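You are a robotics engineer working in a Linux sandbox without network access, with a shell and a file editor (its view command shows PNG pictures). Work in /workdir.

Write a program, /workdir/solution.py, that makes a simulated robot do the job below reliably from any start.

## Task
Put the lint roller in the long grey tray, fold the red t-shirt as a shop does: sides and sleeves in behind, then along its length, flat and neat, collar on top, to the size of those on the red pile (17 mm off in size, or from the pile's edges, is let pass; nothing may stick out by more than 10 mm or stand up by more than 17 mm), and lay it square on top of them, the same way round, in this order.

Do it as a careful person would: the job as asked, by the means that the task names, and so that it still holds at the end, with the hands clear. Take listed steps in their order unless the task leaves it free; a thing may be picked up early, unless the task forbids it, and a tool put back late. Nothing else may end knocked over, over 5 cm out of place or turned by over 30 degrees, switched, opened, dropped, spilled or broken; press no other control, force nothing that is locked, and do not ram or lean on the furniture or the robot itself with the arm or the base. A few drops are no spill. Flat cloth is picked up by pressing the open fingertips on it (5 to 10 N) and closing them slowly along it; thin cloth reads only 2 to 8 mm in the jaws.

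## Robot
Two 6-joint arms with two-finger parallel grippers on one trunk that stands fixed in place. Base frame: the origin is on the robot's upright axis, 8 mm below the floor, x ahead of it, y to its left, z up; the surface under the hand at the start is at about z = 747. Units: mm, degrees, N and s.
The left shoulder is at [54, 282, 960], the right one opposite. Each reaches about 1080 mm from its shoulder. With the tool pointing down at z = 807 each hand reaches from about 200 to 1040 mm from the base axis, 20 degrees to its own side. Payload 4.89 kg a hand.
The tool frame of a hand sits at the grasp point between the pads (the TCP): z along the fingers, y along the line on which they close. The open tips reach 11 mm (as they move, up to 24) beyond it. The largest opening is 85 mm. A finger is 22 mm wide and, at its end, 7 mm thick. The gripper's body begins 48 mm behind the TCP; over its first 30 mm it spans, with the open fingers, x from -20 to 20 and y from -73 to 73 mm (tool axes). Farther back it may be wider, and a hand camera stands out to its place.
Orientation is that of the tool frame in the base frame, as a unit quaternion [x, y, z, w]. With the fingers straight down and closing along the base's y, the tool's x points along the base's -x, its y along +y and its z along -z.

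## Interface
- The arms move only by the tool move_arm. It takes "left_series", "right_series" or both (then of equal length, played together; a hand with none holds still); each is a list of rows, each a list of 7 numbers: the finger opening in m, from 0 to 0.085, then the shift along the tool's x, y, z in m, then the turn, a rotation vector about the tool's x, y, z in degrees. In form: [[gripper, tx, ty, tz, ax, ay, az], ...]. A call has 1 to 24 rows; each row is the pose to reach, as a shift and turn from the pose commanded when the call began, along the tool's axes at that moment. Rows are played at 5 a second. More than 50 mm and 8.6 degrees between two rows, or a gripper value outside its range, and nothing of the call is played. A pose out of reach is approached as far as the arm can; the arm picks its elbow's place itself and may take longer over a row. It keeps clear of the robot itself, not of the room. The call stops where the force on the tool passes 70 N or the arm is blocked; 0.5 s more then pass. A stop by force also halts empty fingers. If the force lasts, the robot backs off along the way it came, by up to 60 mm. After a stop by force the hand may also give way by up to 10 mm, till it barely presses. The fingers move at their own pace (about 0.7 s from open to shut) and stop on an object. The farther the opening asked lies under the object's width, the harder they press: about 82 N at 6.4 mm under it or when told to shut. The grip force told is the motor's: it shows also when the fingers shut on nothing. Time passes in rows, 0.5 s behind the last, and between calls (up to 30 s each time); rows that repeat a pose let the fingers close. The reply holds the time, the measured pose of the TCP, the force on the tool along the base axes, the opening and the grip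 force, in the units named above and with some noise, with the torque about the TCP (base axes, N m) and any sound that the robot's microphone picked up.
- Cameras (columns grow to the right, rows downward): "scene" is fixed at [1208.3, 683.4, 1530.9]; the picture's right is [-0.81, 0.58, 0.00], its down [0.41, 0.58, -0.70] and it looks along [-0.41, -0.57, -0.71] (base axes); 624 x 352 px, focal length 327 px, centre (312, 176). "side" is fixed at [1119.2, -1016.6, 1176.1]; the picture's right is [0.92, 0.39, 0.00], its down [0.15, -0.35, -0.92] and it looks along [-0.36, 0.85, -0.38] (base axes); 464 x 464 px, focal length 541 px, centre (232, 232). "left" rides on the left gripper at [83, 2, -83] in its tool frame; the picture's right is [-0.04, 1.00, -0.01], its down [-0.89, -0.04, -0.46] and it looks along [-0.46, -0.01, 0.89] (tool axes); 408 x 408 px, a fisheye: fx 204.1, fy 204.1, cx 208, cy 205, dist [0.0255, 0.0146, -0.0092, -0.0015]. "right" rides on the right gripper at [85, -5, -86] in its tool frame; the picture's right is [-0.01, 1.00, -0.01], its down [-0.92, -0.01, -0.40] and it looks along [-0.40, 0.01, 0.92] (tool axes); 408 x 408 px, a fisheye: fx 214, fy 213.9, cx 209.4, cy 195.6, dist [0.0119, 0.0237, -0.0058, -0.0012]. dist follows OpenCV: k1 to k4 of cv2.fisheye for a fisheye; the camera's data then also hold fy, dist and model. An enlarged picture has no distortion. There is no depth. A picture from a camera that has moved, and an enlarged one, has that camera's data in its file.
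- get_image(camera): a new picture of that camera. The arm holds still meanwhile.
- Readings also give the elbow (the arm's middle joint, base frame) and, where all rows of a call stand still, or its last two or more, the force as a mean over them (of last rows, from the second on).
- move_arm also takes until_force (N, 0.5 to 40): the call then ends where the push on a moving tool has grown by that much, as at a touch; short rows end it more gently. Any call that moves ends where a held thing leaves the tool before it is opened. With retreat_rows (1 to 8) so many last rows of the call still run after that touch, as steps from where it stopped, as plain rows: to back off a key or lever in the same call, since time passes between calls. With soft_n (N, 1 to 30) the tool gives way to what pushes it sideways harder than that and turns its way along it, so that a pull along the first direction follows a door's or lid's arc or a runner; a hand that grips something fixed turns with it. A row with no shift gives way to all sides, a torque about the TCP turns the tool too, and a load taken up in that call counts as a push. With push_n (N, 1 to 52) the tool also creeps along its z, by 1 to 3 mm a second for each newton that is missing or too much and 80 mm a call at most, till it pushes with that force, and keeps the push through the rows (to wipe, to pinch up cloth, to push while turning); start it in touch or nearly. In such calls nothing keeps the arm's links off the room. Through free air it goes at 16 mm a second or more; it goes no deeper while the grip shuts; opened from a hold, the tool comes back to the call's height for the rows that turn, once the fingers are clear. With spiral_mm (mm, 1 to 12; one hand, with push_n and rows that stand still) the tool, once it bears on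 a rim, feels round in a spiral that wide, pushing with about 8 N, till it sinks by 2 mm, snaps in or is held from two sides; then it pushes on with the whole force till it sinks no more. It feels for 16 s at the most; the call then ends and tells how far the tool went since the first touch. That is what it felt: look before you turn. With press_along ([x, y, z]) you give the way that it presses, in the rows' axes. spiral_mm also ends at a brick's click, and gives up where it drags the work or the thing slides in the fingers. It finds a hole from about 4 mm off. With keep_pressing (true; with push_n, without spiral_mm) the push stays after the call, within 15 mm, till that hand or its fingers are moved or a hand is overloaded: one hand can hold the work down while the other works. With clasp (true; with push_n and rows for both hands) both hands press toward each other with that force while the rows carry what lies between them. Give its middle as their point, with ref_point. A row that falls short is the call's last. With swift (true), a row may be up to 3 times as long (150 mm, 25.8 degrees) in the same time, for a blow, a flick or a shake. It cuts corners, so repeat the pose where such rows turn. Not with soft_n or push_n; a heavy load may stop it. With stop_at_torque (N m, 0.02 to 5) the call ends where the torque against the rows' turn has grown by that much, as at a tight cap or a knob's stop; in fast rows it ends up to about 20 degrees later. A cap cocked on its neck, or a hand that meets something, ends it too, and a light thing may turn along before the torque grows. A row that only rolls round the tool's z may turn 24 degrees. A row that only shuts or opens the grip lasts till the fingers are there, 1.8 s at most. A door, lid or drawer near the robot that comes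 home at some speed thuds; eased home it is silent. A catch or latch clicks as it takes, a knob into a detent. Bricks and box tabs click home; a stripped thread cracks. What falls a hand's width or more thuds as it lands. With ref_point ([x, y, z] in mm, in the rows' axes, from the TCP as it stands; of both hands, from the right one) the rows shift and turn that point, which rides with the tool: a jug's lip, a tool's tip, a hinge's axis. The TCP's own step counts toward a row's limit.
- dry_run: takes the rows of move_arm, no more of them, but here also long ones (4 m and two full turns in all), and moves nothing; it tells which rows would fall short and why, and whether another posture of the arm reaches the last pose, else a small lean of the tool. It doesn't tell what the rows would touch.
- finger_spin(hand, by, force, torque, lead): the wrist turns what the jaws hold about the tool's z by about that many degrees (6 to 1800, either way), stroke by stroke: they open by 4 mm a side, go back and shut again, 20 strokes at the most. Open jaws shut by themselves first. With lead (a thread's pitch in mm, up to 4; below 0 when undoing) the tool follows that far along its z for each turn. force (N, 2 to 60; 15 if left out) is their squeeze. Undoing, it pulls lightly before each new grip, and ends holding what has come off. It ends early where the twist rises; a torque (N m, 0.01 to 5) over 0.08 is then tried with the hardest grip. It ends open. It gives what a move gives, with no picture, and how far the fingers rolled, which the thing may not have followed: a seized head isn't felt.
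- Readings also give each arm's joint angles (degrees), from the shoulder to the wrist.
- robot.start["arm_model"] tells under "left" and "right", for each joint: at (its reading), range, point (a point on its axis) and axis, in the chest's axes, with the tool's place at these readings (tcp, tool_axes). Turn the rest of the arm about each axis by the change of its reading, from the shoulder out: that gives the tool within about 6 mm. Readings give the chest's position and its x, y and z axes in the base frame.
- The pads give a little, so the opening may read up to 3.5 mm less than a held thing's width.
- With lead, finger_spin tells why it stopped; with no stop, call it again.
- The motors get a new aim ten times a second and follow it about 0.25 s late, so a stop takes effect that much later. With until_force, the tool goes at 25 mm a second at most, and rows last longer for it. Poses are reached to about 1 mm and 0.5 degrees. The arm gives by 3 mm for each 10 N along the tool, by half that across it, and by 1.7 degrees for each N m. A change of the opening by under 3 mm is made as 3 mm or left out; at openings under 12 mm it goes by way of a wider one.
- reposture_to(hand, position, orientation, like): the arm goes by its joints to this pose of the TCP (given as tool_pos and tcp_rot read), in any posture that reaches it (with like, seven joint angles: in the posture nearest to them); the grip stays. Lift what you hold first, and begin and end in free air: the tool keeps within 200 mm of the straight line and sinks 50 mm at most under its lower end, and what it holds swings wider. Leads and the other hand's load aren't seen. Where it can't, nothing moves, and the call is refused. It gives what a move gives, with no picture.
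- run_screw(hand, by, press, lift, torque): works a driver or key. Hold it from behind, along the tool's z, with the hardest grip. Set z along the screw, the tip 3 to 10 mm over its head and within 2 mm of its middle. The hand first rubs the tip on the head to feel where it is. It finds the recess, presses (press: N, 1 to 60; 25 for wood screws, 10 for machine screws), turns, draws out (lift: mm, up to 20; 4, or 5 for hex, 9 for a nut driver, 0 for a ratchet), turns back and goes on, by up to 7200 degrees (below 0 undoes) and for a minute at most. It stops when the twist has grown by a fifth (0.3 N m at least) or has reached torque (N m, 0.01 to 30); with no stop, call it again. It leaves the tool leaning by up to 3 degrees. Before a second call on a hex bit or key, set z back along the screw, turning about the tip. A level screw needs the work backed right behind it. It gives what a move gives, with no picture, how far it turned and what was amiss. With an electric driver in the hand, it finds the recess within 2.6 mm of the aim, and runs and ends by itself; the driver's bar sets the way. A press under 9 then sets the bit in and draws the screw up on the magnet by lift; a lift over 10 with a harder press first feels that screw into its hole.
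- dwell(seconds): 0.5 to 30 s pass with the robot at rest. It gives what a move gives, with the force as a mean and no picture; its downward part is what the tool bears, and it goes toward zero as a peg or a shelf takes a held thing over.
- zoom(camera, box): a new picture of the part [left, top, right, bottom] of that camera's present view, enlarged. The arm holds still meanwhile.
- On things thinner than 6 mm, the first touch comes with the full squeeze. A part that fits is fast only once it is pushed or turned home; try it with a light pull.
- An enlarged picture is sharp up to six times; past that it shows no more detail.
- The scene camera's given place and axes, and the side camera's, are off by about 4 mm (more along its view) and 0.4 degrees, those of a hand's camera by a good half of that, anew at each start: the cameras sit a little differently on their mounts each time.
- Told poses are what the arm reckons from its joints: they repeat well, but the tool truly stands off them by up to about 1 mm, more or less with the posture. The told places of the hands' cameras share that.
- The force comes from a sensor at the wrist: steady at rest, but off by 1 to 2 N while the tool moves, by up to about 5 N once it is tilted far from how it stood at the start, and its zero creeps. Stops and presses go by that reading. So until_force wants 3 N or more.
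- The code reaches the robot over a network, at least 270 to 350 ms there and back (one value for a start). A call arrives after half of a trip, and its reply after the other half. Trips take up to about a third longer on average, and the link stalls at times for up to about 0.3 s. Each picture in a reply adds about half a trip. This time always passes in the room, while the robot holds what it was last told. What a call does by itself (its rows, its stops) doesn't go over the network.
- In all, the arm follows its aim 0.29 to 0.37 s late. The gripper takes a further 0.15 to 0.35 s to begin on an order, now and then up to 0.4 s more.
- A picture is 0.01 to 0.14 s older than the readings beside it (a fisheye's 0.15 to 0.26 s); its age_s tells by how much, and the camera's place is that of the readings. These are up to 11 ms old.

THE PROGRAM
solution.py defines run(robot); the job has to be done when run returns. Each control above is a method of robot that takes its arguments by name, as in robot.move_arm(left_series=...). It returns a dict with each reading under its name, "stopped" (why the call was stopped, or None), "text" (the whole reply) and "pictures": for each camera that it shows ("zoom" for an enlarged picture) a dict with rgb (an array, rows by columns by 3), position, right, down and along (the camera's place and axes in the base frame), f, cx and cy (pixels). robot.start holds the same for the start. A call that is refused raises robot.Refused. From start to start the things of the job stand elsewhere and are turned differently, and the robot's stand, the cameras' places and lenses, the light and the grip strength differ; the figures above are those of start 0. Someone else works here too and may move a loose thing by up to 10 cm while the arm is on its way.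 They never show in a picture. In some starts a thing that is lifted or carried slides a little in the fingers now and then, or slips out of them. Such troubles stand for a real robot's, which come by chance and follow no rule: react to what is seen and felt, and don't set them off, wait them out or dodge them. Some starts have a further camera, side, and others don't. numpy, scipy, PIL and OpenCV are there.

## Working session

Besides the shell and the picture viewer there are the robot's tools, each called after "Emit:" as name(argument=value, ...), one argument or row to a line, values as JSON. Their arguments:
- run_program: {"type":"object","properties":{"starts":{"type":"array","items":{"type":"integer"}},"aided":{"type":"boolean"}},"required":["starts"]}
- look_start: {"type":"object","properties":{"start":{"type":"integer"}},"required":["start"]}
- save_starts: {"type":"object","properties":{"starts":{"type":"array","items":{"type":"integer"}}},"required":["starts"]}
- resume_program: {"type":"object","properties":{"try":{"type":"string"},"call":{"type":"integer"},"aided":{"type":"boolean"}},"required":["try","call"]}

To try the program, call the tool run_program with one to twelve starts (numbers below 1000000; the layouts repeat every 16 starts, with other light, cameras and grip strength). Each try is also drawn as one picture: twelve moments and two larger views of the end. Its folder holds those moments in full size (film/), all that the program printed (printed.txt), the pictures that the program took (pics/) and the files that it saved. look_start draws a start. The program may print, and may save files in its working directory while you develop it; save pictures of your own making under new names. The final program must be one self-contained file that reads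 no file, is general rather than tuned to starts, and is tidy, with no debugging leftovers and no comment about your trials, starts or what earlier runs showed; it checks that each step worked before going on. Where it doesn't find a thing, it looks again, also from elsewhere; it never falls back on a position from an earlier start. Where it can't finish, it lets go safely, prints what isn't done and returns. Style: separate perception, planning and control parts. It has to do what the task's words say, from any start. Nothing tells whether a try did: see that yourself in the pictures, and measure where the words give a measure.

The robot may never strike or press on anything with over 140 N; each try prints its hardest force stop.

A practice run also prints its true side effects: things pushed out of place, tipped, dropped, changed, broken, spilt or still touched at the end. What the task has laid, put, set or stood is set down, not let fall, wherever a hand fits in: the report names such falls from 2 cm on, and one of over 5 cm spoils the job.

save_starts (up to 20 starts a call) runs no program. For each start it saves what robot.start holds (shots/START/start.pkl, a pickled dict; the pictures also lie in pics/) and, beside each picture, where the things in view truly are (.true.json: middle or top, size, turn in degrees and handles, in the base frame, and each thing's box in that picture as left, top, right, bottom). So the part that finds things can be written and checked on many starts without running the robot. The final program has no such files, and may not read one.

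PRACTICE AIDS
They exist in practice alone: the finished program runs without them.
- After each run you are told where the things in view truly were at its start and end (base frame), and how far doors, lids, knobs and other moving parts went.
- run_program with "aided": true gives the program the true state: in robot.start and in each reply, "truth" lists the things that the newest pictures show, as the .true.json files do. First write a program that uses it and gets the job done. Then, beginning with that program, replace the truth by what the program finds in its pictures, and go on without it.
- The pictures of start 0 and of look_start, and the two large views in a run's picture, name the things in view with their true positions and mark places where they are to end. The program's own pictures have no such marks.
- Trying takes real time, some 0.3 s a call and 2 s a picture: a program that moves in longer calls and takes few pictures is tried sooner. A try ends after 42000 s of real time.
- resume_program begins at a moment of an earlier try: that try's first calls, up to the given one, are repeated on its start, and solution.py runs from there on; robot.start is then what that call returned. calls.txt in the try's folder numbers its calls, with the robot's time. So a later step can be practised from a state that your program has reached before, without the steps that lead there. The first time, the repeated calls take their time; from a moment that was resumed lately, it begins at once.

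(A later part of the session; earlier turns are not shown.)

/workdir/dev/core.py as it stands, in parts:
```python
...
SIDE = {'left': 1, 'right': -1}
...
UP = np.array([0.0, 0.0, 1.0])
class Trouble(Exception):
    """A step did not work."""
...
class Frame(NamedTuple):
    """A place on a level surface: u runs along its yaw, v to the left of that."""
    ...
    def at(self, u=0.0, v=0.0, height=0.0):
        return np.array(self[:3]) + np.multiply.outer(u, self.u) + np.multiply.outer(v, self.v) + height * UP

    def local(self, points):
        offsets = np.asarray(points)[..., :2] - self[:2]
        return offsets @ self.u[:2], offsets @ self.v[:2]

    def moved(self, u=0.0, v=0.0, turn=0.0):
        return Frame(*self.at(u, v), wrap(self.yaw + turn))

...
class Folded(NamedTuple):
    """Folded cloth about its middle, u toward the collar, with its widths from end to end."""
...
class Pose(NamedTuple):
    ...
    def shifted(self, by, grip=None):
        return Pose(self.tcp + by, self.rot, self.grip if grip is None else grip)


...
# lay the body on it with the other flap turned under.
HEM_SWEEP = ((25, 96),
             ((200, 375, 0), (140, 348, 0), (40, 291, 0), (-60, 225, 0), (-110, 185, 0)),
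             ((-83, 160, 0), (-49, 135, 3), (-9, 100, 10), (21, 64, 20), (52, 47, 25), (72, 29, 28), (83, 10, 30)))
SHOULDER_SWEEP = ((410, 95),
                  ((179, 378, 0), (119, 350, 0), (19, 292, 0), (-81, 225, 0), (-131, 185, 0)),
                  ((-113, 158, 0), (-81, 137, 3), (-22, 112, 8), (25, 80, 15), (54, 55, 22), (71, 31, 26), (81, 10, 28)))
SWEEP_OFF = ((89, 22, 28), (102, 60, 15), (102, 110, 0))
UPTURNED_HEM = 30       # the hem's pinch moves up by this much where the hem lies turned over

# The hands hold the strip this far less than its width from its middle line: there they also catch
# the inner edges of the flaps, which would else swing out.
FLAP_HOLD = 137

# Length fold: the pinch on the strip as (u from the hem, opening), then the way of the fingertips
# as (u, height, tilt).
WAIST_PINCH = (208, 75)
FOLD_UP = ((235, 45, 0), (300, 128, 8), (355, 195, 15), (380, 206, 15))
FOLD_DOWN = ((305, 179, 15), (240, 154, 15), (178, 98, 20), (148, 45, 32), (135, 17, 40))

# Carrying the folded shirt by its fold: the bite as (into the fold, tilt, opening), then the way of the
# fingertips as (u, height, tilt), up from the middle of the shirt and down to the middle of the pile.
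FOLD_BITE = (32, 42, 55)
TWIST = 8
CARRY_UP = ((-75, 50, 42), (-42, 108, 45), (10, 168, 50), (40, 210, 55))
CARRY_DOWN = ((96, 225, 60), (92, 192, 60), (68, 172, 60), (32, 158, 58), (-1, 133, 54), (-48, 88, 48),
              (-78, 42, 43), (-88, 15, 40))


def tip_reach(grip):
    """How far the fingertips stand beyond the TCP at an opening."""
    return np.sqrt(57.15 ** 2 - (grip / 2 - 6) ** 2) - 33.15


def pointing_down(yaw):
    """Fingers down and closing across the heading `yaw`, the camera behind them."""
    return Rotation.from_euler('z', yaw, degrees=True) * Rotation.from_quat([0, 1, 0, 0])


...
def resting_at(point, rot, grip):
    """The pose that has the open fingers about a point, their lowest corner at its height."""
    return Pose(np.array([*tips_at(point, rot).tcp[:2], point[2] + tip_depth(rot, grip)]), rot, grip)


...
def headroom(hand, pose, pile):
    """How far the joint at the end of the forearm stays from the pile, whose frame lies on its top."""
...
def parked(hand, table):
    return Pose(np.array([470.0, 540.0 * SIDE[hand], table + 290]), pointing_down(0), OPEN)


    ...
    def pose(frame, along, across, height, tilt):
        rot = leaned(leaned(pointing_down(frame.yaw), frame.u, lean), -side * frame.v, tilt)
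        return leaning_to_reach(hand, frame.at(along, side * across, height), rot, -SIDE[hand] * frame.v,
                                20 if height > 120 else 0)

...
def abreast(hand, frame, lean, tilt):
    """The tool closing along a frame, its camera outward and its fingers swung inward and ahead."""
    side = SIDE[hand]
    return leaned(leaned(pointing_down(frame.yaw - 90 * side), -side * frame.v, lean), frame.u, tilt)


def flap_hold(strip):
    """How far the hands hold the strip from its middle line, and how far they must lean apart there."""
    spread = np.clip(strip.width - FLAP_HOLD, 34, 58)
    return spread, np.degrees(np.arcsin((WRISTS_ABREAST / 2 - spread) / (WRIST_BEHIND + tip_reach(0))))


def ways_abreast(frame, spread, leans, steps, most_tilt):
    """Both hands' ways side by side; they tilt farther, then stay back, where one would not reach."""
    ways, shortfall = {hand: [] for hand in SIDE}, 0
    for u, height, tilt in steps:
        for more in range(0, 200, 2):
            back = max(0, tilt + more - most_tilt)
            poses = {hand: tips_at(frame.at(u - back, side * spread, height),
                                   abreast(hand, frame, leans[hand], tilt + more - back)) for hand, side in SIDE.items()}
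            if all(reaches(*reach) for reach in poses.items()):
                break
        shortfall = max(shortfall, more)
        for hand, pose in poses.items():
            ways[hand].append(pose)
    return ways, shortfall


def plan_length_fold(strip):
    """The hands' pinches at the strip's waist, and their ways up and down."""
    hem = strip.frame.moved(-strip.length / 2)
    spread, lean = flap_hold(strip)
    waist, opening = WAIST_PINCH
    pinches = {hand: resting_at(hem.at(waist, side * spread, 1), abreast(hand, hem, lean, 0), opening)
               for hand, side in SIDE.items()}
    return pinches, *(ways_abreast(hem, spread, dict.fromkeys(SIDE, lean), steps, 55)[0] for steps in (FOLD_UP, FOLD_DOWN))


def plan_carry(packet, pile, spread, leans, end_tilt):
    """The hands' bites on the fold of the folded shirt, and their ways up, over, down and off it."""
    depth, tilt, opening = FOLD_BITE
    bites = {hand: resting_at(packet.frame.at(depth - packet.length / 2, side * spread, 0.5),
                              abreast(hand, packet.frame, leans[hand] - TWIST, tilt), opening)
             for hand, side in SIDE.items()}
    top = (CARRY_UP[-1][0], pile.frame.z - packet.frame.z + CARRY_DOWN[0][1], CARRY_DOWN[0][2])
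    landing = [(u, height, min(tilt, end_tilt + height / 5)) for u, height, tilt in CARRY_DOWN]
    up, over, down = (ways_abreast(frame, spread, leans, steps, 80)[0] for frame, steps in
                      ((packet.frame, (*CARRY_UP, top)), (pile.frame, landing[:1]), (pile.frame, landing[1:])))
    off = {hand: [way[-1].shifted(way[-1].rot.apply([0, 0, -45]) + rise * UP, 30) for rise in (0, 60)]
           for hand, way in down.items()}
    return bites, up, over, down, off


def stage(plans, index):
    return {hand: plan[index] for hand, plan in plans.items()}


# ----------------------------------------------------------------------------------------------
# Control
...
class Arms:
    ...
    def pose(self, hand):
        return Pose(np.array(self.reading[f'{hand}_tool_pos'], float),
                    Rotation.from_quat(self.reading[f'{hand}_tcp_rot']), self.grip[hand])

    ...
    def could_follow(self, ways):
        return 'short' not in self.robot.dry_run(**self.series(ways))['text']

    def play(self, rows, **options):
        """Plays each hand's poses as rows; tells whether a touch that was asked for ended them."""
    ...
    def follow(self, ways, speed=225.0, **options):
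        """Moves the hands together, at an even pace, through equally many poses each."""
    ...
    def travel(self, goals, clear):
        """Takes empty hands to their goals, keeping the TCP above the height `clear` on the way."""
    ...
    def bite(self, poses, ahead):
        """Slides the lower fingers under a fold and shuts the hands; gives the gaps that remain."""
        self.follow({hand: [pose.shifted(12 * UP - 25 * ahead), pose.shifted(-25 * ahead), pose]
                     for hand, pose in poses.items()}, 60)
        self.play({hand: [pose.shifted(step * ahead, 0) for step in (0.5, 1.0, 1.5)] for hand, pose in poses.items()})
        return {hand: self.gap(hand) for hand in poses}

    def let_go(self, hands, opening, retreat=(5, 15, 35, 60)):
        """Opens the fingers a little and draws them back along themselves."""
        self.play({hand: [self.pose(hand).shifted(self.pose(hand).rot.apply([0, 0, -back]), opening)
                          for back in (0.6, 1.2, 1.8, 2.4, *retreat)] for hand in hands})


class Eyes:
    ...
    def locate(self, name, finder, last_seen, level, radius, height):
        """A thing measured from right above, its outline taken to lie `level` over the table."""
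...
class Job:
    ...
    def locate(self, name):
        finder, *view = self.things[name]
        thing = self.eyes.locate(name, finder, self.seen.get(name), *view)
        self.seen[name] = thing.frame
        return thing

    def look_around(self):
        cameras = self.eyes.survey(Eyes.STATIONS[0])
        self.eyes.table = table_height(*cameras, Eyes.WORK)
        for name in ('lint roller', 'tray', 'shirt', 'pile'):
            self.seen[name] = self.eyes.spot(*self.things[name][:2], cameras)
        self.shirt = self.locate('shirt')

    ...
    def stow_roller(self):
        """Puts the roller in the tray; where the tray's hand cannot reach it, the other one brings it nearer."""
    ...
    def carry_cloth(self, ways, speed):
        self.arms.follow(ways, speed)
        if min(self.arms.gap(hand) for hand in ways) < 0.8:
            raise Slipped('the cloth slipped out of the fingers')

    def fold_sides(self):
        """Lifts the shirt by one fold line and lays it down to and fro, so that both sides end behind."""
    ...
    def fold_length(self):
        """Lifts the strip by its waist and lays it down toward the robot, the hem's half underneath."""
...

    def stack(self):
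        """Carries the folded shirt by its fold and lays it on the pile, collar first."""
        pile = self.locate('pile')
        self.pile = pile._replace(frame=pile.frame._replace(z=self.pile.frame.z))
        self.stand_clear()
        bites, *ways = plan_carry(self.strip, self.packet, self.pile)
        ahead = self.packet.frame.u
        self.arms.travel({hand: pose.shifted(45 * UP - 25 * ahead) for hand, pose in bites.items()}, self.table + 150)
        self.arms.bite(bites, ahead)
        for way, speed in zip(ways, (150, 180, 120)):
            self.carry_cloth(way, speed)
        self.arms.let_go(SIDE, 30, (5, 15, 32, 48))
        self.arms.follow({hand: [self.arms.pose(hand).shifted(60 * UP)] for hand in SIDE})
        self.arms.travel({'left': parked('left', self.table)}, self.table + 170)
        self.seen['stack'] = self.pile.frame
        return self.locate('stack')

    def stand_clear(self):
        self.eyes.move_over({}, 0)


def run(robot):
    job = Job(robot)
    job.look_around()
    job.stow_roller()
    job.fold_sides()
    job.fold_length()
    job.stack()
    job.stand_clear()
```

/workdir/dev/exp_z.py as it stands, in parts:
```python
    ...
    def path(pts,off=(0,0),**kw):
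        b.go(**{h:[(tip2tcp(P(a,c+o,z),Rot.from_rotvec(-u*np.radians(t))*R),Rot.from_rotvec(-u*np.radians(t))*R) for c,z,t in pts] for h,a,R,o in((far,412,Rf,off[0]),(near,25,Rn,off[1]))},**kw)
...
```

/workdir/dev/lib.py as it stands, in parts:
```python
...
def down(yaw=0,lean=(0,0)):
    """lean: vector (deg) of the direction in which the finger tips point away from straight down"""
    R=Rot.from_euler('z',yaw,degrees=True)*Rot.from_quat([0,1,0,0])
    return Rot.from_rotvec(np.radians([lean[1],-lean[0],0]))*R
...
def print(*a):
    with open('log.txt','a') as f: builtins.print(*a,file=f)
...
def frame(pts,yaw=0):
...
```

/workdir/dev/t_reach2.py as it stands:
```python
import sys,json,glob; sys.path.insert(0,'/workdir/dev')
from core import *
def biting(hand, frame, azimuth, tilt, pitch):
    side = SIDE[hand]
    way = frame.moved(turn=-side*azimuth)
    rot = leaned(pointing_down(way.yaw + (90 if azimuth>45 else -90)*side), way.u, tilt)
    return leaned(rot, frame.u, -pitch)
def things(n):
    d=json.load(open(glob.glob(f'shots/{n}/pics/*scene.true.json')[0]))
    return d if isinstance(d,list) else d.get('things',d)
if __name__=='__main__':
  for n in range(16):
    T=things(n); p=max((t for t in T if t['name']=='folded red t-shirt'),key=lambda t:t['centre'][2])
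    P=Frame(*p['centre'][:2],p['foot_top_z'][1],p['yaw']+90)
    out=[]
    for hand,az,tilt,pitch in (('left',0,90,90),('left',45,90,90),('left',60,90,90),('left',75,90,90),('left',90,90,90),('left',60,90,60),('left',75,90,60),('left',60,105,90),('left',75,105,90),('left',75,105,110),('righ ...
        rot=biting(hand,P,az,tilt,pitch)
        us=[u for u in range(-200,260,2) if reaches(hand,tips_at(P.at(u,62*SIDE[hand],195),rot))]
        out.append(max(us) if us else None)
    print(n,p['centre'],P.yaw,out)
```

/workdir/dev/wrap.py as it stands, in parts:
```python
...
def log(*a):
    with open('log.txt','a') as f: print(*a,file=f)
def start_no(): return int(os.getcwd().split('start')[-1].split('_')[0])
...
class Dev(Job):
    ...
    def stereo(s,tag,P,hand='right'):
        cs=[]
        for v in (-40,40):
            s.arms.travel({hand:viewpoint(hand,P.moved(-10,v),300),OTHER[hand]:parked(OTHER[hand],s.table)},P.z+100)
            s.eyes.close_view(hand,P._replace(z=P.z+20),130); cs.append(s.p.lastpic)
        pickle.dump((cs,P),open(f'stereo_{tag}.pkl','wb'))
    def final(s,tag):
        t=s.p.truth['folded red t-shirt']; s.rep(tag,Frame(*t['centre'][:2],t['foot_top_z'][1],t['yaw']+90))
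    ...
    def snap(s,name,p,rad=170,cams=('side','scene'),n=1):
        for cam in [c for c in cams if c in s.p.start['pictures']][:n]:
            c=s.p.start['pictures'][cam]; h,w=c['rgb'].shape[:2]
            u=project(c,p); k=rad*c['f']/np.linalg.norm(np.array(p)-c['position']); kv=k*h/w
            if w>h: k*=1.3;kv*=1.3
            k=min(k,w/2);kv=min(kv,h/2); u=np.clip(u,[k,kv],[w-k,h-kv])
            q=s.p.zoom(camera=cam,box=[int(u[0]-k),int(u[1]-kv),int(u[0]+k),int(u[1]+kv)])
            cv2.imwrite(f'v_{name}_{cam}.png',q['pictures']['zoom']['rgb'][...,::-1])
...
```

```bash
cd /workdir; cat runs/018_*/log.txt | cut -c1-200
```

```text
520 -310 0 40 21/21:r12body 30/12:r12body 30/21:r12body 30/30:r12body 39/3:r12body 39/12:r12body 39/21:r12body
520 -310 0 30 21/21:r12body 30/12:r12body 30/21:r12body 30/30:r12body 39/3:r12body 39/12:r12body 39/21:r12body
520 -310 0 20 21/21:OK 30/12:OK 30/21:OK 30/30:OK 39/3:OK 39/12:OK 39/21:OK
520 -380 -10 40 21/21:r11body 30/12:r11body 30/21:r11body 30/30:r12body 39/3:r12body 39/12:r11body 39/21:r11body
520 -380 -10 30 21/21:r11body 30/12:r11body 30/21:r11body 30/30:r12body 39/3:r12body 39/12:r11body 39/21:r11body
520 -380 -10 20 21/21:r12body 30/12:r12body 30/21:r12body 30/30:OK 39/3:r12body 39/12:r12body 39/21:r12body
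520 -380 0 40 21/21:r12body 30/12:r12body 30/21:r12body 30/30:r13body 39/3:r11body 39/12:r12body 39/21:r12body
520 -380 0 30 21/21:r12body 30/12:r12body 30/21:r12body 30/30:OK 39/3:r11body 39/12:r12body 39/21:r12body
520 -380 0 20 21/21:OK 30/12:OK 30/21:OK 30/30:OK 39/3:OK 39/12:OK 39/21:OK
520 -380 10 40 21/21:l12arm 30/12:l13arm 30/21:l13arm 30/30:l13arm 39/3:r12body 39/12:r12body 39/21:r15shoulder
520 -380 10 30 21/21:l12arm 30/12:r13body 30/21:OK 30/30:r12shoulder 39/3:r12body 39/12:r13body 39/21:OK
520 -380 10 20 21/21:OK 30/12:OK 30/21:OK 30/30:OK 39/3:OK 39/12:OK 39/21:OK
520 -450 0 40 21/21:l12arm 30/12:l13arm 30/21:l13arm 30/30:l13arm 39/3:r12body 39/12:r12body 39/21:r14body
520 -450 0 30 21/21:l12arm 30/12:r12body 30/21:OK 30/30:OK 39/3:r12body 39/12:r12body 39/21:OK
520 -450 0 20 21/21:OK 30/12:OK 30/21:OK 30/30:OK 39/3:OK 39/12:OK 39/21:OK
560 -310 0 40 21/21:r13body 30/12:r13body 30/21:r13body 30/30:r13body 39/3:r13body 39/12:r13body 39/21:r13body
560 -310 0 30 21/21:r13body 30/12:r13body 30/21:r13body 30/30:OK 39/3:r15body 39/12:r13body 39/21:r13body
560 -310 0 20 21/21:OK 30/12:OK 30/21:OK 30/30:OK 39/3:OK 39/12:OK 39/21:OK
560 -380 -10 40 21/21:r12body 30/12:r12body 30/21:r12body 30/30:r13body 39/3:r13body 39/12:r12body 39/21:r12body
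560 -380 -10 30 21/21:r12body 30/12:r12body 30/21:r12body 30/30:r13body 39/3:r13body 39/12:r12body 39/21:r12body
560 -380 -10 20 21/21:OK 30/12:OK 30/21:OK 30/30:OK 39/3:OK 39/12:OK 39/21:OK
560 -380 0 40 21/21:r13body 30/12:r13body 30/21:r13body 30/30:OK 39/3:r12body 39/12:r13body 39/21:r13body
560 -380 0 30 21/21:OK 30/12:r13body 30/21:OK 30/30:OK 39/3:r13body 39/12:r13body 39/21:OK
560 -380 0 20 21/21:OK 30/12:OK 30/21:OK 30/30:OK 39/3:OK 39/12:OK 39/21:OK
560 -380 10 40 21/21:l13arm 30/12:OK 30/21:OK 30/30:r15shoulder 39/3:r13body 39/12:OK 39/21:OK
560 -380 10 30 21/21:OK 30/12:OK 30/21:OK 30/30:OK 39/3:OK 39/12:OK 39/21:OK
560 -380 10 20 21/21:OK 30/12:OK 30/21:OK 30/30:OK 39/3:OK 39/12:OK 39/21:OK
560 -450 0 40 21/21:l15arm 30/12:r14body 30/21:OK 30/30:OK 39/3:r13body 39/12:r14body 39/21:OK
560 -450 0 30 21/21:OK 30/12:OK 30/21:OK 30/30:OK 39/3:OK 39/12:OK 39/21:OK
560 -450 0 20 21/21:OK 30/12:OK 30/21:OK 30/30:OK 39/3:OK 39/12:OK 39/21:OK
600 -310 0 40 21/21:r15body 30/12:r15body 30/21:r15body 30/30:OK 39/3:r15body 39/12:r15body 39/21:r15body
600 -310 0 30 21/21:OK 30/12:OK 30/21:OK 30/30:OK 39/3:OK 39/12:OK 39/21:OK
600 -310 0 20 21/21:OK 30/12:OK 30/21:OK 30/30:OK 39/3:OK 39/12:OK 39/21:OK
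600 -380 -10 40 21/21:r15body 30/12:r15body 30/21:r15body 30/30:r15body 39/3:r15body 39/12:r15body 39/21:r15body
600 -380 -10 30 21/21:OK 30/12:OK 30/21:OK 30/30:OK 39/3:OK 39/12:OK 39/21:OK
600 -380 -10 20 21/21:OK 30/12:OK 30/21:OK 30/30:OK 39/3:OK 39/12:OK 39/21:OK
600 -380 0 40 21/21:OK 30/12:r15body 30/21:OK 30/30:OK 39/3:r15body 39/12:r15body 39/21:OK
600 -380 0 30 21/21:OK 30/12:OK 30/21:OK 30/30:OK 39/3:OK 39/12:OK 39/21:OK
600 -380 0 20 21/21:OK 30/12:OK 30/21:OK 30/30:OK 39/3:OK 39/12:OK 39/21:OK
600 -380 10 40 21/21:OK 30/12:OK 30/21:OK 30/30:OK 39/3:OK 39/12:OK 39/21:OK
600 -380 10 30 21/21:OK 30/12:OK 30/21:OK 30/30:OK 39/3:OK 39/12:OK 39/21:OK
600 -380 10 20 21/21:OK 30/12:OK 30/21:OK 30/30:OK 39/3:OK 39/12:OK 39/21:OK
600 -450 0 40 21/21:OK 30/12:OK 30/21:OK 30/30:OK 39/3:r15body 39/12:OK 39/21:OK
600 -450 0 30 21/21:OK 30/12:OK 30/21:OK 30/30:OK 39/3:OK 39/12:OK 39/21:OK
600 -450 0 20 21/21:OK 30/12:OK 30/21:OK 30/30:OK 39/3:OK 39/12:OK 39/21:OK
```

```bash
cd /workdir; python3 - <<'E'
s=open('dev/core.py').read()
a=s.index("HEM_SWEEP = ((25, 96)"); b=s.index("def tip_reach(grip):")
s=s[:a]+'''HEM_SWEEP = ((25, 96),
             ((192, 375, 0), (132, 348, 0), (32, 291, 0), (-68, 225, 0), (-118, 185, 0)),
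             ((-90, 160, 0), (-53, 135, 3), (-10, 100, 10), (21, 64, 20), (52, 47, 25), (72, 29, 28), (83, 10, 30)))
SHOULDER_SWEEP = ((410, 91),
                  ((183, 376, 0), (123, 349, 0), (23, 292, 0), (-77, 225, 0), (-127, 185, 0)),
                  ((-110, 158, 0), (-79, 137, 3), (-21, 112, 8), (25, 80, 15), (54, 55, 22), (71, 31, 26), (81, 10, 28)))
SWEEP_OFF = ((89, 22, 28), (102, 60, 15), (102, 110, 0))
UPTURNED_HEM = 30       # the hem's pinch moves up by this much where the hem lies turned over

# The side flaps swing out of hanging cloth unless the hands also catch their inner edges and turn them
# inward: they hold the strip FLAP_HOLD less than its width from its middle line, and lean on by FLAP_TWIST.
FLAP_HOLD, FLAP_TWIST = 141, 8

# Length fold: the pinch on the strip as (u from the hem, opening), then the way of the fingertips
# as (u, height, tilt).
WAIST_PINCH = (211, 75)
FOLD_UP = ((238, 45, 0), (303, 124, 8), (360, 183, 15), (388, 190, 15))
FOLD_DOWN = ((340, 168, 15), (280, 157, 15), (210, 140, 15), (150, 95, 20), (120, 45, 32), (107, 17, 40))

# Carrying the folded shirt by its fold: the bite as (into the fold, tilt, opening), then the way of the
# fingertips as (u, height, tilt), up from the middle of the shirt and down to the middle of the pile.
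FOLD_BITE = (32, 42, 55)
CARRY_UP = ((-75, 50, 42), (-42, 108, 45), (10, 168, 50), (40, 210, 55))
CARRY_DOWN = ((112, 225, 60), (110, 186, 60), (88, 167, 60), (40, 154, 58), (0, 133, 54), (-46, 88, 48),
              (-76, 42, 43), (-86, 15, 40))
CARRY_OFF = ((-101, 33, 36), (-118, 56, 30), (-118, 110, 25))


'''+s[b:]
a=s.index("def plan_length_fold("); b=s.index("def stage(plans")
s=s[:a]+'''def plan_length_fold(strip):
    """The hands' pinches at the strip's waist, and their ways up and down."""
    hem = strip.frame.moved(-strip.length / 2)
    spread, lean = flap_hold(strip)
    waist, opening = WAIST_PINCH
    pinches = {hand: resting_at(hem.at(waist, side * spread, 1), abreast(hand, hem, lean, 0), opening)
               for hand, side in SIDE.items()}
    leans = dict.fromkeys(SIDE, lean + FLAP_TWIST)
    return pinches, *(ways_abreast(hem, spread, leans, steps)[0] for steps in (FOLD_UP, FOLD_DOWN))


def carry_plans(strip, packet, pile):
    """The hands' bites on the shirt's fold and their ways up, over, down and off, ending ever more upright."""
    depth, bite_tilt, opening = FOLD_BITE
    spread, lean = flap_hold(strip)
    leans, far = dict.fromkeys(SIDE, lean + FLAP_TWIST), 'right' if pile.frame.y > 0 else 'left'
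    while leans[far] < 38 and ways_abreast(pile.frame, spread, leans, CARRY_DOWN)[1] > 10:
        leans[far] += 2
    bites = {hand: resting_at(packet.frame.at(depth - packet.length / 2, side * spread, 0.5),
                              abreast(hand, packet.frame, leans[hand] - FLAP_TWIST, bite_tilt), opening)
             for hand, side in SIDE.items()}
    top = (CARRY_UP[-1][0], pile.frame.z - packet.frame.z + CARRY_DOWN[0][1], CARRY_DOWN[0][2])
    up = ways_abreast(packet.frame, spread, leans, (*CARRY_UP, top))[0]
    for less in range(0, 41, 5):
        legs = ([(u, height, tilt - less * np.clip((40 - u) / 120, 0, 1)) for u, height, tilt in steps]
                for steps in (CARRY_DOWN[:1], CARRY_DOWN[1:], CARRY_OFF))
        yield bites, up, *(ways_abreast(pile.frame, spread, leans, steps)[0] for steps in legs)


'''+s[b:]
s=s.replace("def ways_abreast(frame, spread, leans, steps, most_tilt):","def ways_abreast(frame, spread, leans, steps, most_tilt=80):")
a=s.index("    def stack(self):"); b=s.index("    def stand_clear(self)")
s=s[:a]+'''    def stack(self):
        """Carries the folded shirt by its fold and lays it on the pile, collar first."""
        pile = self.locate('pile')
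        self.pile = pile._replace(frame=pile.frame._replace(z=self.pile.frame.z))
        self.stand_clear()
        for bites, *ways in carry_plans(self.strip, self.packet, self.pile):
            if self.arms.could_follow({hand: [bites[hand], *(pose for way in ways for pose in way[hand])]
                                       for hand in SIDE}):
                break
        else:
            raise Trouble('the pile lies out of reach')
        ahead = self.packet.frame.u
        self.arms.travel({hand: pose.shifted(45 * UP - 25 * ahead) for hand, pose in bites.items()}, self.table + 150)
        self.arms.bite(bites, ahead)
        for way, speed in zip(ways, (150, 180, 120)):
            self.carry_cloth(way, speed)
        self.arms.let_go(SIDE, 30, ())
        self.arms.follow({hand: [pose._replace(grip=30) for pose in way] for hand, way in ways[-1].items()}, 80)
        self.arms.travel({'left': parked('left', self.table)}, self.table + 170)
        self.seen['stack'] = self.pile.frame
        return self.locate('stack')

    def pat(self, places):
        hand = 'left' if self.pile.frame.y > 0 else 'right'
        poses = [resting_at(self.pile.frame.at(u, v, 12), pointing_down(self.pile.frame.yaw), 45) for u, v in places]
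        self.arms.travel({hand: poses[0].shifted(42 * UP)}, self.pile.frame.z + 70)
        self.arms.follow({hand: [pose.shifted(rise * UP) for pose in poses for rise in (42, 0, 0.1, 42)]}, 80)

'''+s[b:]
open('dev/core.py','w').write(s)
E
grep -n "def follow" -A16 dev/core.py | head -20
```

```text
653:    def follow(self, ways, speed=225.0, **options):
654-        """Moves the hands together, at an even pace, through equally many poses each."""
655-        ways = {hand: [self.pose(hand), *way] for hand, way in ways.items()}
656-        legs = np.max([[max(np.linalg.norm(b.tcp - a.tcp) / speed,
657-                            np.degrees((a.rot.inv() * b.rot).magnitude()) / self.TURN_RATE, 1e-3)
658-                        for a, b in zip(way, way[1:])] for way in ways.values()], 0)
659-        times = np.r_[0, np.cumsum(legs)]
660-        ticks = np.linspace(0, times[-1], int(np.ceil(times[-1] * self.ROWS_PER_SECOND)) + 1)[1:]
661-        rows = {}
662-        for hand, way in ways.items():
663-            tcps = np.stack([np.interp(ticks, times, axis) for axis in np.array([pose.tcp for pose in way]).T], 1)
664-            rots = Slerp(times, Rotation.concatenate([pose.rot for pose in way]))(ticks)
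665-            rows[hand] = [Pose(tcps[i], rots[i], way[leg].grip) for i, leg in enumerate(np.searchsorted(times, ticks))]
666-        return self.play(rows, **options)
667-
668-    def travel(self, goals, clear):
669-        """Takes empty hands to their goals, keeping the TCP above the height `clear` on the way."""
```

```bash
cd /workdir; python3 - <<'E'
s=open('dev/core.py').read()
s=s.replace('''        self.arms.follow({hand: [pose.shifted(rise * UP) for pose in poses for rise in (42, 0, 0.1, 42)]}, 80)
''','''        rows = []
        for pose, following in zip(poses, poses[1:] + poses[-1:]):
            rows += [pose.shifted(rise * UP) for rise in (42, 18, 0, 0.5, 38)]
            rows.append(pose.shifted((following.tcp - pose.tcp) / 2 + 44 * UP))
        self.arms.play({hand: rows})
''')
open('dev/core.py','w').write(s)
E
python3 - <<'E'
import sys; sys.path.insert(0,'/workdir/dev')
from core import *
from t_reach2 import things
for n in range(16):
    T=things(n); p=max((t for t in T if t['name']=='folded red t-shirt'),key=lambda t:t['centre'][2])
    P=Frame(*p['centre'][:2],p['foot_top_z'][1],p['yaw']+90); tz=P.z-62
    pile=Folded(P,221,np.array([181.]),0,True)
    sh=[t for t in T if t['name']=='red t-shirt'][0]
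    strip=Folded(Frame(sh['centre'][0]-5,40,tz,P.yaw),438,np.array([178.]),0,True)
    K=Folded(Frame(sh['centre'][0]-45,40,tz,P.yaw),228,np.array([182.]),0,True)
    pin,up,down=plan_length_fold(strip)
    b,*w=next(carry_plans(strip,K,pile))
    def ang(p,F): z=p.rot.apply([0,0,1]); return int(round(np.degrees(np.arcsin(-z@F.v)))),int(round(np.degrees(np.arctan2(z@F.u,-z[2]))))
    print(n,'fold',ang(up['left'][-1],strip.frame),'hr %.0f'%headroom('right',down['right'][-1],pile),'bite',ang(b['left'],K.frame),'land',[ang(q,P)[1] for q in w[1]['left']+w[2]['left'][:3]],np.round(P.local(w[1]['left'][0].tcp)[0]))
E
cat > solution.py <<'E'
import sys; sys.path.insert(0,'/workdir/dev')
from wrap import *
@guarded
def run(robot):
    N=start_no(); var=((141,8),(141,15),(147,8))[[272,274,276,277,278,279,280,281,282,283,285,286].index(N)%3]; core.FLAP_HOLD,core.FLAP_TWIST=var; log('VAR',var)
    j=Dev(robot); A=j.arms; j.look_around(); j.stow_roller()
    j.fold_sides(); j.fold_length(); K=j.packet.frame
    j.stack(); j.final('END'); P=j.pile.frame; j.stereo('k',P)
    j.pat([(40,47),(40,-47),(-25,-47),(-25,47),(-88,47),(-88,-47)])
    j.stereo('p',P); j.final('PAT'); j.snap('end',P.at(),150); j.stand_clear()
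E
sed -i 's/np.clip(strip.width - FLAP_HOLD, 34, 58)/np.clip(strip.width - FLAP_HOLD, 28, 58)/' dev/core.py
```

```text
0 fold (23, 15) hr inf bite (27, 42) land [62, 60, 60, 58] 95.0
1 fold (23, 15) hr 41 bite (21, 42) land [60, 60, 60, 58] 94.0
2 fold (23, 15) hr inf bite (15, 42) land [60, 60, 60, 58] 93.0
3 fold (23, 15) hr 39 bite (15, 42) land [60, 60, 60, 58] 93.0
4 fold (23, 15) hr inf bite (15, 42) land [60, 60, 60, 58] 93.0
5 fold (23, 15) hr 20 bite (15, 42) land [60, 60, 60, 58] 93.0
6 fold (23, 15) hr 37 bite (15, 42) land [60, 60, 60, 58] 93.0
7 fold (23, 15) hr 30 bite (15, 42) land [60, 60, 60, 58] 93.0
8 fold (23, 15) hr 58 bite (21, 42) land [64, 60, 60, 58] 93.0
9 fold (23, 15) hr 20 bite (15, 42) land [60, 60, 60, 58] 93.0
10 fold (23, 15) hr 20 bite (15, 42) land [60, 60, 60, 58] 93.0
11 fold (23, 15) hr inf bite (31, 42) land [80, 80, 80, 58] 40.0
12 fold (23, 15) hr 35 bite (15, 42) land [60, 60, 60, 58] 93.0
13 fold (23, 15) hr 24 bite (15, 42) land [60, 60, 60, 58] 93.0
14 fold (23, 15) hr 20 bite (15, 42) land [60, 60, 60, 58] 93.0
15 fold (23, 15) hr inf bite (15, 42) land [60, 60, 60, 58] 93.0
```

Emit:
run_program(
  starts=[272,274,276,277,278,279,280,281,282,283,285,286],
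  aided=true,
)

```text
start 272: the program ran to its end; ended at 173 s after 76 calls; force stops 0; side effects: none; picture: runs/019_start272/film.png
truly, at the start (base frame, mm): lint roller middle [896.0, 390.0, 771.0], turned -151.0 degrees; roller tray top [903.0, -479.0, 751.0], turned -93.0 degrees; red t-shirt middle [781.0, -27.0, 750.0], its own corners (two of the hem, then the upper outer ends) [[545.0, 134.0, 749.0], [554.0, -199.0, 750.0], [902.0, -276.0, 750.0], [889.0, 229.0, 750.0]], the middle of its top edge [984.0, -21.0, 749.0], 100% lying open; folded red t-shirt middle [673.0, -428.0, 799.0], turned -92.0 degrees; folded red t-shirt middle [672.0, -429.0, 778.0], turned -91.0 degrees; folded red t-shirt middle [678.0, -437.0, 757.0], turned -94.0 degrees; long grey tray middle [903.0, -479.0, 760.0], turned -93.0 degrees
truly, at the end (base frame, mm): lint roller middle [660.0, 195.0, 771.0], turned -89.0 degrees; roller tray top [903.0, -479.0, 751.0], turned -93.0 degrees; red t-shirt middle [781.0, -27.0, 750.0], its own corners (two of the hem, then the upper outer ends) [[545.0, 134.0, 749.0], [554.0, -199.0, 750.0], [902.0, -276.0, 750.0], [889.0, 229.0, 750.0]], the middle of its top edge [984.0, -21.0, 749.0], 100% lying open
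EXC

start 274: the program ran to its end; ended at 241 s after 105 calls; force stops 0; side effects: none; picture: runs/019_start274/film.png
truly, at the start (base frame, mm): lint roller middle [849.0, 359.0, 757.0], turned 35.0 degrees; roller tray top [836.0, -448.0, 740.0], turned -103.0 degrees; red t-shirt middle [733.0, -27.0, 738.0], its own corners (two of the hem, then the upper outer ends) [[503.0, 142.0, 738.0], [500.0, -191.0, 738.0], [845.0, -281.0, 739.0], [850.0, 224.0, 739.0]], the middle of its top edge [936.0, -29.0, 737.0], 100% lying open; folded red t-shirt middle [559.0, -439.0, 788.0], turned -92.0 degrees; folded red t-shirt middle [561.0, -436.0, 767.0], turned -91.0 degrees; folded red t-shirt middle [567.0, -444.0, 746.0], turned -93.0 degrees; long grey tray middle [836.0, -448.0, 748.0], turned -103.0 degrees
truly, at the end (base frame, mm): lint roller middle [834.0, -442.0, 761.0], turned -13.0 degrees; roller tray top [835.0, -448.0, 740.0], turned -103.0 degrees; red t-shirt middle [542.0, -438.0, 810.0], its own corners (two of the hem, then the upper outer ends) [[662.0, -410.0, 809.0], [656.0, -442.0, 805.0], [577.0, -383.0, 808.0], [551.0, -506.0, 818.0]], the middle of its top edge [641.0, -452.0, 814.0], 26% lying open; folded red t-shirt middle [557.0, -439.0, 788.0], turned -92.0 degrees; folded red t-shirt middle [558.0, -436.0, 767.0], turned -90.0 degrees; folded red t-shirt middle [565.0, -444.0, 746.0], turned -93.0 degrees

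start 276: the program ran to its end; ended at 192 s after 91 calls; force stops 0; side effects: child tee is still touched; picture: runs/019_start276/film.png
truly, at the start (base frame, mm): lint roller middle [738.0, 365.0, 757.0], turned 130.0 degrees; roller tray top [848.0, -448.0, 739.0], turned -102.0 degrees; red t-shirt middle [759.0, -25.0, 738.0], its own corners (two of the hem, then the upper outer ends) [[535.0, 152.0, 737.0], [519.0, -180.0, 738.0], [861.0, -282.0, 738.0], [885.0, 222.0, 738.0]], the middle of its top edge [961.0, -34.0, 737.0], 100% lying open; folded red t-shirt middle [589.0, -410.0, 787.0], turned -100.0 degrees; folded red t-shirt middle [587.0, -412.0, 766.0], turned -99.0 degrees; folded red t-shirt middle [592.0, -420.0, 745.0], turned -102.0 degrees; long grey tray middle [848.0, -448.0, 748.0], turned -102.0 degrees
truly, at the end (base frame, mm): lint roller middle [849.0, -439.0, 761.0], turned -12.0 degrees; roller tray top [848.0, -448.0, 739.0], turned -102.0 degrees; red t-shirt middle [585.0, -402.0, 813.0], its own corners (two of the hem, then the upper outer ends) [[705.0, -384.0, 811.0], [684.0, -394.0, 815.0], [639.0, -337.0, 814.0], [587.0, -467.0, 811.0]], the middle of its top edge [689.0, -441.0, 836.0], 24% lying open; folded red t-shirt middle [585.0, -409.0, 787.0], turned -99.0 degrees; folded red t-shirt middle [585.0, -410.0, 766.0], turned -98.0 degrees; folded red t-shirt middle [590.0, -418.0, 745.0], turned -101.0 degrees; long grey tray middle [848.0, -448.0, 748.0], turned -102.0 degrees
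EXC

start 277: the program ran to its end; ended at 217 s after 96 calls; force stops 0; side effects: none; picture: runs/019_start277/film.png
truly, at the start (base frame, mm): lint roller middle [746.0, 235.0, 751.0], turned -117.0 degrees; roller tray top [874.0, -539.0, 734.0], turned -101.0 degrees; red t-shirt middle [773.0, -73.0, 733.0], its own corners (two of the hem, then the upper outer ends) [[543.0, 96.0, 732.0], [539.0, -237.0, 733.0], [885.0, -327.0, 733.0], [890.0, 178.0, 733.0]], the middle of its top edge [975.0, -75.0, 732.0], 100% lying open; folded red t-shirt middle [614.0, -381.0, 782.0], turned -94.0 degrees; folded red t-shirt middle [616.0, -379.0, 761.0], turned -93.0 degrees; folded red t-shirt middle [619.0, -387.0, 740.0], turned -95.0 degrees
truly, at the end (base frame, mm): lint roller middle [868.0, -539.0, 755.0], turned 168.0 degrees; roller tray top [874.0, -539.0, 734.0], turned -101.0 degrees; red t-shirt middle [607.0, -381.0, 804.0], its own corners (two of the hem, then the upper outer ends) [[715.0, -382.0, 806.0], [714.0, -389.0, 804.0], [651.0, -328.0, 803.0], [636.0, -436.0, 806.0]], the middle of its top edge [715.0, -391.0, 808.0], 27% lying open; folded red t-shirt middle [614.0, -381.0, 782.0], turned -94.0 degrees; folded red t-shirt middle [616.0, -380.0, 761.0], turned -93.0 degrees; folded red t-shirt middle [619.0, -387.0, 740.0], turned -95.0 degrees

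start 278: the program ran to its end; ended at 292 s after 128 calls; force stops 0; side effects: none; picture: runs/019_start278/film.png
truly, at the start (base frame, mm): lint roller middle [723.0, 353.0, 754.0], turned -93.0 degrees; roller tray top [872.0, -389.0, 737.0], turned -68.0 degrees; red t-shirt middle [752.0, 50.0, 737.0], its own corners (two of the hem, then the upper outer ends) [[513.0, 192.0, 735.0], [539.0, -139.0, 735.0], [853.0, -97.0, 748.0], [852.0, 304.0, 736.0]], the middle of its top edge [956.0, 57.0, 735.0], 96% lying open; folded red t-shirt middle [646.0, -310.0, 785.0], turned -93.0 degrees; folded red t-shirt middle [644.0, -312.0, 764.0], turned -91.0 degrees; folded red t-shirt middle [650.0, -320.0, 743.0], turned -94.0 degrees; long grey tray middle [872.0, -389.0, 745.0], turned -68.0 degrees
truly, at the end (base frame, mm): lint roller middle [870.0, -397.0, 758.0], turned -157.0 degrees; roller tray top [873.0, -390.0, 737.0], turned -68.0 degrees; red t-shirt middle [632.0, -320.0, 808.0], its own corners (two of the hem, then the upper outer ends) [[730.0, -293.0, 807.0], [735.0, -321.0, 810.0], [671.0, -255.0, 808.0], [659.0, -388.0, 813.0]], the middle of its top edge [746.0, -344.0, 808.0], 26% lying open; folded red t-shirt middle [644.0, -311.0, 785.0], turned -93.0 degrees; folded red t-shirt middle [643.0, -313.0, 764.0], turned -92.0 degrees; folded red t-shirt middle [649.0, -321.0, 743.0], turned -94.0 degrees

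start 279: the program ran to its end; ended at 245 s after 112 calls; force stops 0; side effects: none; picture: runs/019_start279/film.png
truly, at the start (base frame, mm): lint roller middle [811.0, 335.0, 767.0], turned -106.0 degrees; roller tray top [861.0, -494.0, 748.0], turned -82.0 degrees; red t-shirt middle [769.0, -40.0, 747.0], its own corners (two of the hem, then the upper outer ends) [[532.0, 118.0, 746.0], [543.0, -215.0, 747.0], [893.0, -288.0, 747.0], [875.0, 216.0, 747.0]], the middle of its top edge [972.0, -33.0, 746.0], 100% lying open; folded red t-shirt middle [640.0, -398.0, 797.0], turned -94.0 degrees; folded red t-shirt middle [639.0, -399.0, 775.0], turned -92.0 degrees; folded red t-shirt middle [644.0, -407.0, 755.0], turned -95.0 degrees
truly, at the end (base frame, mm): lint roller middle [864.0, -500.0, 770.0], turned -169.0 degrees; roller tray top [861.0, -494.0, 748.0], turned -82.0 degrees; red t-shirt middle [627.0, -400.0, 818.0], its own corners (two of the hem, then the upper outer ends) [[736.0, -382.0, 822.0], [734.0, -412.0, 827.0], [671.0, -348.0, 816.0], [654.0, -465.0, 820.0]], the middle of its top edge [735.0, -405.0, 830.0], 27% lying open; folded red t-shirt middle [640.0, -398.0, 797.0], turned -94.0 degrees; folded red t-shirt middle [639.0, -399.0, 775.0], turned -92.0 degrees; folded red t-shirt middle [644.0, -407.0, 755.0], turned -95.0 degrees

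start 280: the program ran to its end; ended at 237 s after 108 calls; force stops 0; side effects: none; picture: runs/019_start280/film.png
truly, at the start (base frame, mm): lint roller middle [711.0, 377.0, 765.0], turned -70.0 degrees; roller tray top [940.0, -331.0, 748.0], turned -83.0 degrees; red t-shirt middle [769.0, 39.0, 747.0], its own corners (two of the hem, then the upper outer ends) [[516.0, 172.0, 746.0], [567.0, -158.0, 747.0], [923.0, -187.0, 746.0], [865.0, 287.0, 745.0]], the middle of its top edge [958.0, 65.0, 762.0], 100% lying open; folded red t-shirt middle [685.0, -410.0, 796.0], turned -93.0 degrees; folded red t-shirt middle [684.0, -416.0, 775.0], turned -92.0 degrees; folded red t-shirt middle [690.0, -424.0, 754.0], turned -95.0 degrees
truly, at the end (base frame, mm): lint roller middle [933.0, -332.0, 769.0], turned -173.0 degrees; roller tray top [938.0, -331.0, 748.0], turned -84.0 degrees; red t-shirt middle [675.0, -410.0, 818.0], its own corners (two of the hem, then the upper outer ends) [[779.0, -379.0, 815.0], [775.0, -439.0, 818.0], [728.0, -360.0, 832.0], [720.0, -424.0, 812.0]], the middle of its top edge [787.0, -429.0, 819.0], 29% lying open; folded red t-shirt middle [682.0, -411.0, 796.0], turned -94.0 degrees; folded red t-shirt middle [681.0, -416.0, 775.0], turned -92.0 degrees; folded red t-shirt middle [687.0, -424.0, 754.0], turned -95.0 degrees

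start 281: the program ran to its end; ended at 229 s after 107 calls; force stops 0; side effects: none; picture: runs/019_start281/film.png
truly, at the start (base frame, mm): lint roller middle [704.0, 385.0, 760.0], turned 137.0 degrees; roller tray top [848.0, -425.0, 742.0], turned -103.0 degrees; red t-shirt middle [766.0, -12.0, 742.0], its own corners (two of the hem, then the upper outer ends) [[719.0, 66.0, 757.0], [524.0, -167.0, 743.0], [870.0, -264.0, 741.0], [877.0, 241.0, 741.0]], the middle of its top edge [961.0, -12.0, 740.0], 94% lying open; folded red t-shirt middle [583.0, -360.0, 790.0], turned -93.0 degrees; folded red t-shirt middle [584.0, -358.0, 769.0], turned -91.0 degrees; folded red t-shirt middle [589.0, -365.0, 748.0], turned -94.0 degrees; long grey tray middle [848.0, -425.0, 751.0], turned -103.0 degrees
truly, at the end (base frame, mm): lint roller middle [854.0, -419.0, 764.0], turned -13.0 degrees; roller tray top [848.0, -425.0, 742.0], turned -103.0 degrees; red t-shirt middle [572.0, -356.0, 814.0], its own corners (two of the hem, then the upper outer ends) [[687.0, -351.0, 813.0], [689.0, -409.0, 813.0], [590.0, -292.0, 824.0], [614.0, -380.0, 818.0]], the middle of its top edge [675.0, -349.0, 820.0], 26% lying open; folded red t-shirt middle [579.0, -361.0, 790.0], turned -93.0 degrees; folded red t-shirt middle [580.0, -359.0, 769.0], turned -92.0 degrees; folded red t-shirt middle [584.0, -366.0, 748.0], turned -95.0 degrees

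start 282: the program ran to its end; ended at 240 s after 111 calls; force stops 0; side effects: none; picture: runs/019_start282/film.png
truly, at the start (base frame, mm): lint roller middle [798.0, 410.0, 758.0], turned -66.0 degrees; roller tray top [866.0, -378.0, 740.0], turned -98.0 degrees; red t-shirt middle [776.0, 45.0, 739.0], its own corners (two of the hem, then the upper outer ends) [[641.0, 146.0, 754.0], [533.0, -102.0, 738.0], [874.0, -213.0, 739.0], [902.0, 290.0, 738.0]], the middle of its top edge [977.0, 33.0, 738.0], 100% lying open; folded red t-shirt middle [610.0, -330.0, 788.0], turned -92.0 degrees; folded red t-shirt middle [611.0, -327.0, 767.0], turned -91.0 degrees; folded red t-shirt middle [617.0, -335.0, 746.0], turned -94.0 degrees; long grey tray middle [866.0, -378.0, 749.0], turned -98.0 degrees; child shirts carton middle [1003.0, -514.0, 830.0], turned -98.0 degrees
truly, at the end (base frame, mm): lint roller middle [864.0, -381.0, 761.0], turned 173.0 degrees; roller tray top [866.0, -377.0, 740.0], turned -98.0 degrees; red t-shirt middle [602.0, -329.0, 811.0], its own corners (two of the hem, then the upper outer ends) [[713.0, -314.0, 810.0], [723.0, -374.0, 806.0], [632.0, -272.0, 813.0], [648.0, -347.0, 806.0]], the middle of its top edge [705.0, -330.0, 817.0], 27% lying open; folded red t-shirt middle [609.0, -331.0, 788.0], turned -93.0 degrees; folded red t-shirt middle [610.0, -327.0, 767.0], turned -92.0 degrees; folded red t-shirt middle [616.0, -335.0, 746.0], turned -94.0 degrees

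start 283: the program ran to its end; ended at 246 s after 110 calls; force stops 0; side effects: none; picture: runs/019_start283/film.png
truly, at the start (base frame, mm): lint roller middle [897.0, 307.0, 763.0], turned -114.0 degrees; roller tray top [939.0, -487.0, 746.0], turned -108.0 degrees; red t-shirt middle [789.0, -55.0, 744.0], its own corners (two of the hem, then the upper outer ends) [[550.0, 101.0, 744.0], [565.0, -231.0, 744.0], [915.0, -302.0, 745.0], [892.0, 202.0, 745.0]], the middle of its top edge [992.0, -46.0, 744.0], 100% lying open; folded red t-shirt middle [659.0, -476.0, 794.0], turned -99.0 degrees; folded red t-shirt middle [658.0, -481.0, 773.0], turned -97.0 degrees; folded red t-shirt middle [663.0, -489.0, 752.0], turned -100.0 degrees
truly, at the end (base frame, mm): lint roller middle [935.0, -490.0, 767.0], turned 162.0 degrees; roller tray top [939.0, -487.0, 746.0], turned -108.0 degrees; red t-shirt middle [645.0, -473.0, 815.0], its own corners (two of the hem, then the upper outer ends) [[745.0, -465.0, 807.0], [740.0, -500.0, 814.0], [700.0, -446.0, 814.0], [667.0, -533.0, 819.0]], the middle of its top edge [749.0, -485.0, 812.0], 26% lying open; folded red t-shirt middle [657.0, -474.0, 794.0], turned -98.0 degrees; folded red t-shirt middle [656.0, -479.0, 773.0], turned -97.0 degrees; folded red t-shirt middle [661.0, -488.0, 752.0], turned -100.0 degrees

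start 285: the program ran to its end; ended at 244 s after 109 calls; force stops 0; side effects: none; picture: runs/019_start285/film.png
truly, at the start (base frame, mm): lint roller middle [689.0, 454.0, 768.0], turned -66.0 degrees; roller tray top [880.0, -363.0, 751.0], turned -114.0 degrees; red t-shirt middle [765.0, 54.0, 749.0], its own corners (two of the hem, then the upper outer ends) [[520.0, 200.0, 749.0], [549.0, -132.0, 749.0], [902.0, -187.0, 750.0], [858.0, 315.0, 750.0]], the middle of its top edge [967.0, 72.0, 748.0], 100% lying open; folded red t-shirt middle [627.0, -375.0, 799.0], turned -91.0 degrees; folded red t-shirt middle [626.0, -376.0, 778.0], turned -90.0 degrees; folded red t-shirt middle [632.0, -384.0, 757.0], turned -92.0 degrees
truly, at the end (base frame, mm): lint roller middle [886.0, -364.0, 772.0], turned 156.0 degrees; roller tray top [882.0, -364.0, 751.0], turned -114.0 degrees; red t-shirt middle [623.0, -375.0, 823.0], its own corners (two of the hem, then the upper outer ends) [[743.0, -350.0, 811.0], [729.0, -370.0, 817.0], [663.0, -348.0, 821.0], [632.0, -440.0, 821.0]], the middle of its top edge [726.0, -387.0, 828.0], 26% lying open; folded red t-shirt middle [627.0, -375.0, 799.0], turned -91.0 degrees; folded red t-shirt middle [626.0, -376.0, 778.0], turned -90.0 degrees; folded red t-shirt middle [632.0, -384.0, 757.0], turned -92.0 degrees

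start 286: the program ran to its end; ended at 239 s after 109 calls; force stops 0; side effects: none; picture: runs/019_start286/film.png
truly, at the start (base frame, mm): lint roller middle [796.0, 436.0, 772.0], turned -153.0 degrees; roller tray top [856.0, -381.0, 753.0], turned -86.0 degrees; red t-shirt middle [793.0, 48.0, 752.0], its own corners (two of the hem, then the upper outer ends) [[560.0, 213.0, 751.0], [562.0, -120.0, 752.0], [909.0, -203.0, 752.0], [905.0, 301.0, 752.0]], the middle of its top edge [995.0, 50.0, 751.0], 100% lying open; folded red t-shirt middle [626.0, -388.0, 801.0], turned -94.0 degrees; folded red t-shirt middle [626.0, -388.0, 780.0], turned -93.0 degrees; folded red t-shirt middle [630.0, -395.0, 759.0], turned -96.0 degrees
truly, at the end (base frame, mm): lint roller middle [853.0, -379.0, 776.0], turned -176.0 degrees; roller tray top [856.0, -381.0, 753.0], turned -86.0 degrees; red t-shirt middle [621.0, -383.0, 823.0], its own corners (two of the hem, then the upper outer ends) [[733.0, -372.0, 820.0], [717.0, -389.0, 819.0], [665.0, -349.0, 822.0], [654.0, -431.0, 828.0]], the middle of its top edge [724.0, -396.0, 835.0], 26% lying open; folded red t-shirt middle [616.0, -387.0, 801.0], turned -93.0 degrees; folded red t-shirt middle [625.0, -387.0, 780.0], turned -93.0 degrees; folded red t-shirt middle [628.0, -395.0, 759.0], turned -95.0 degrees
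```

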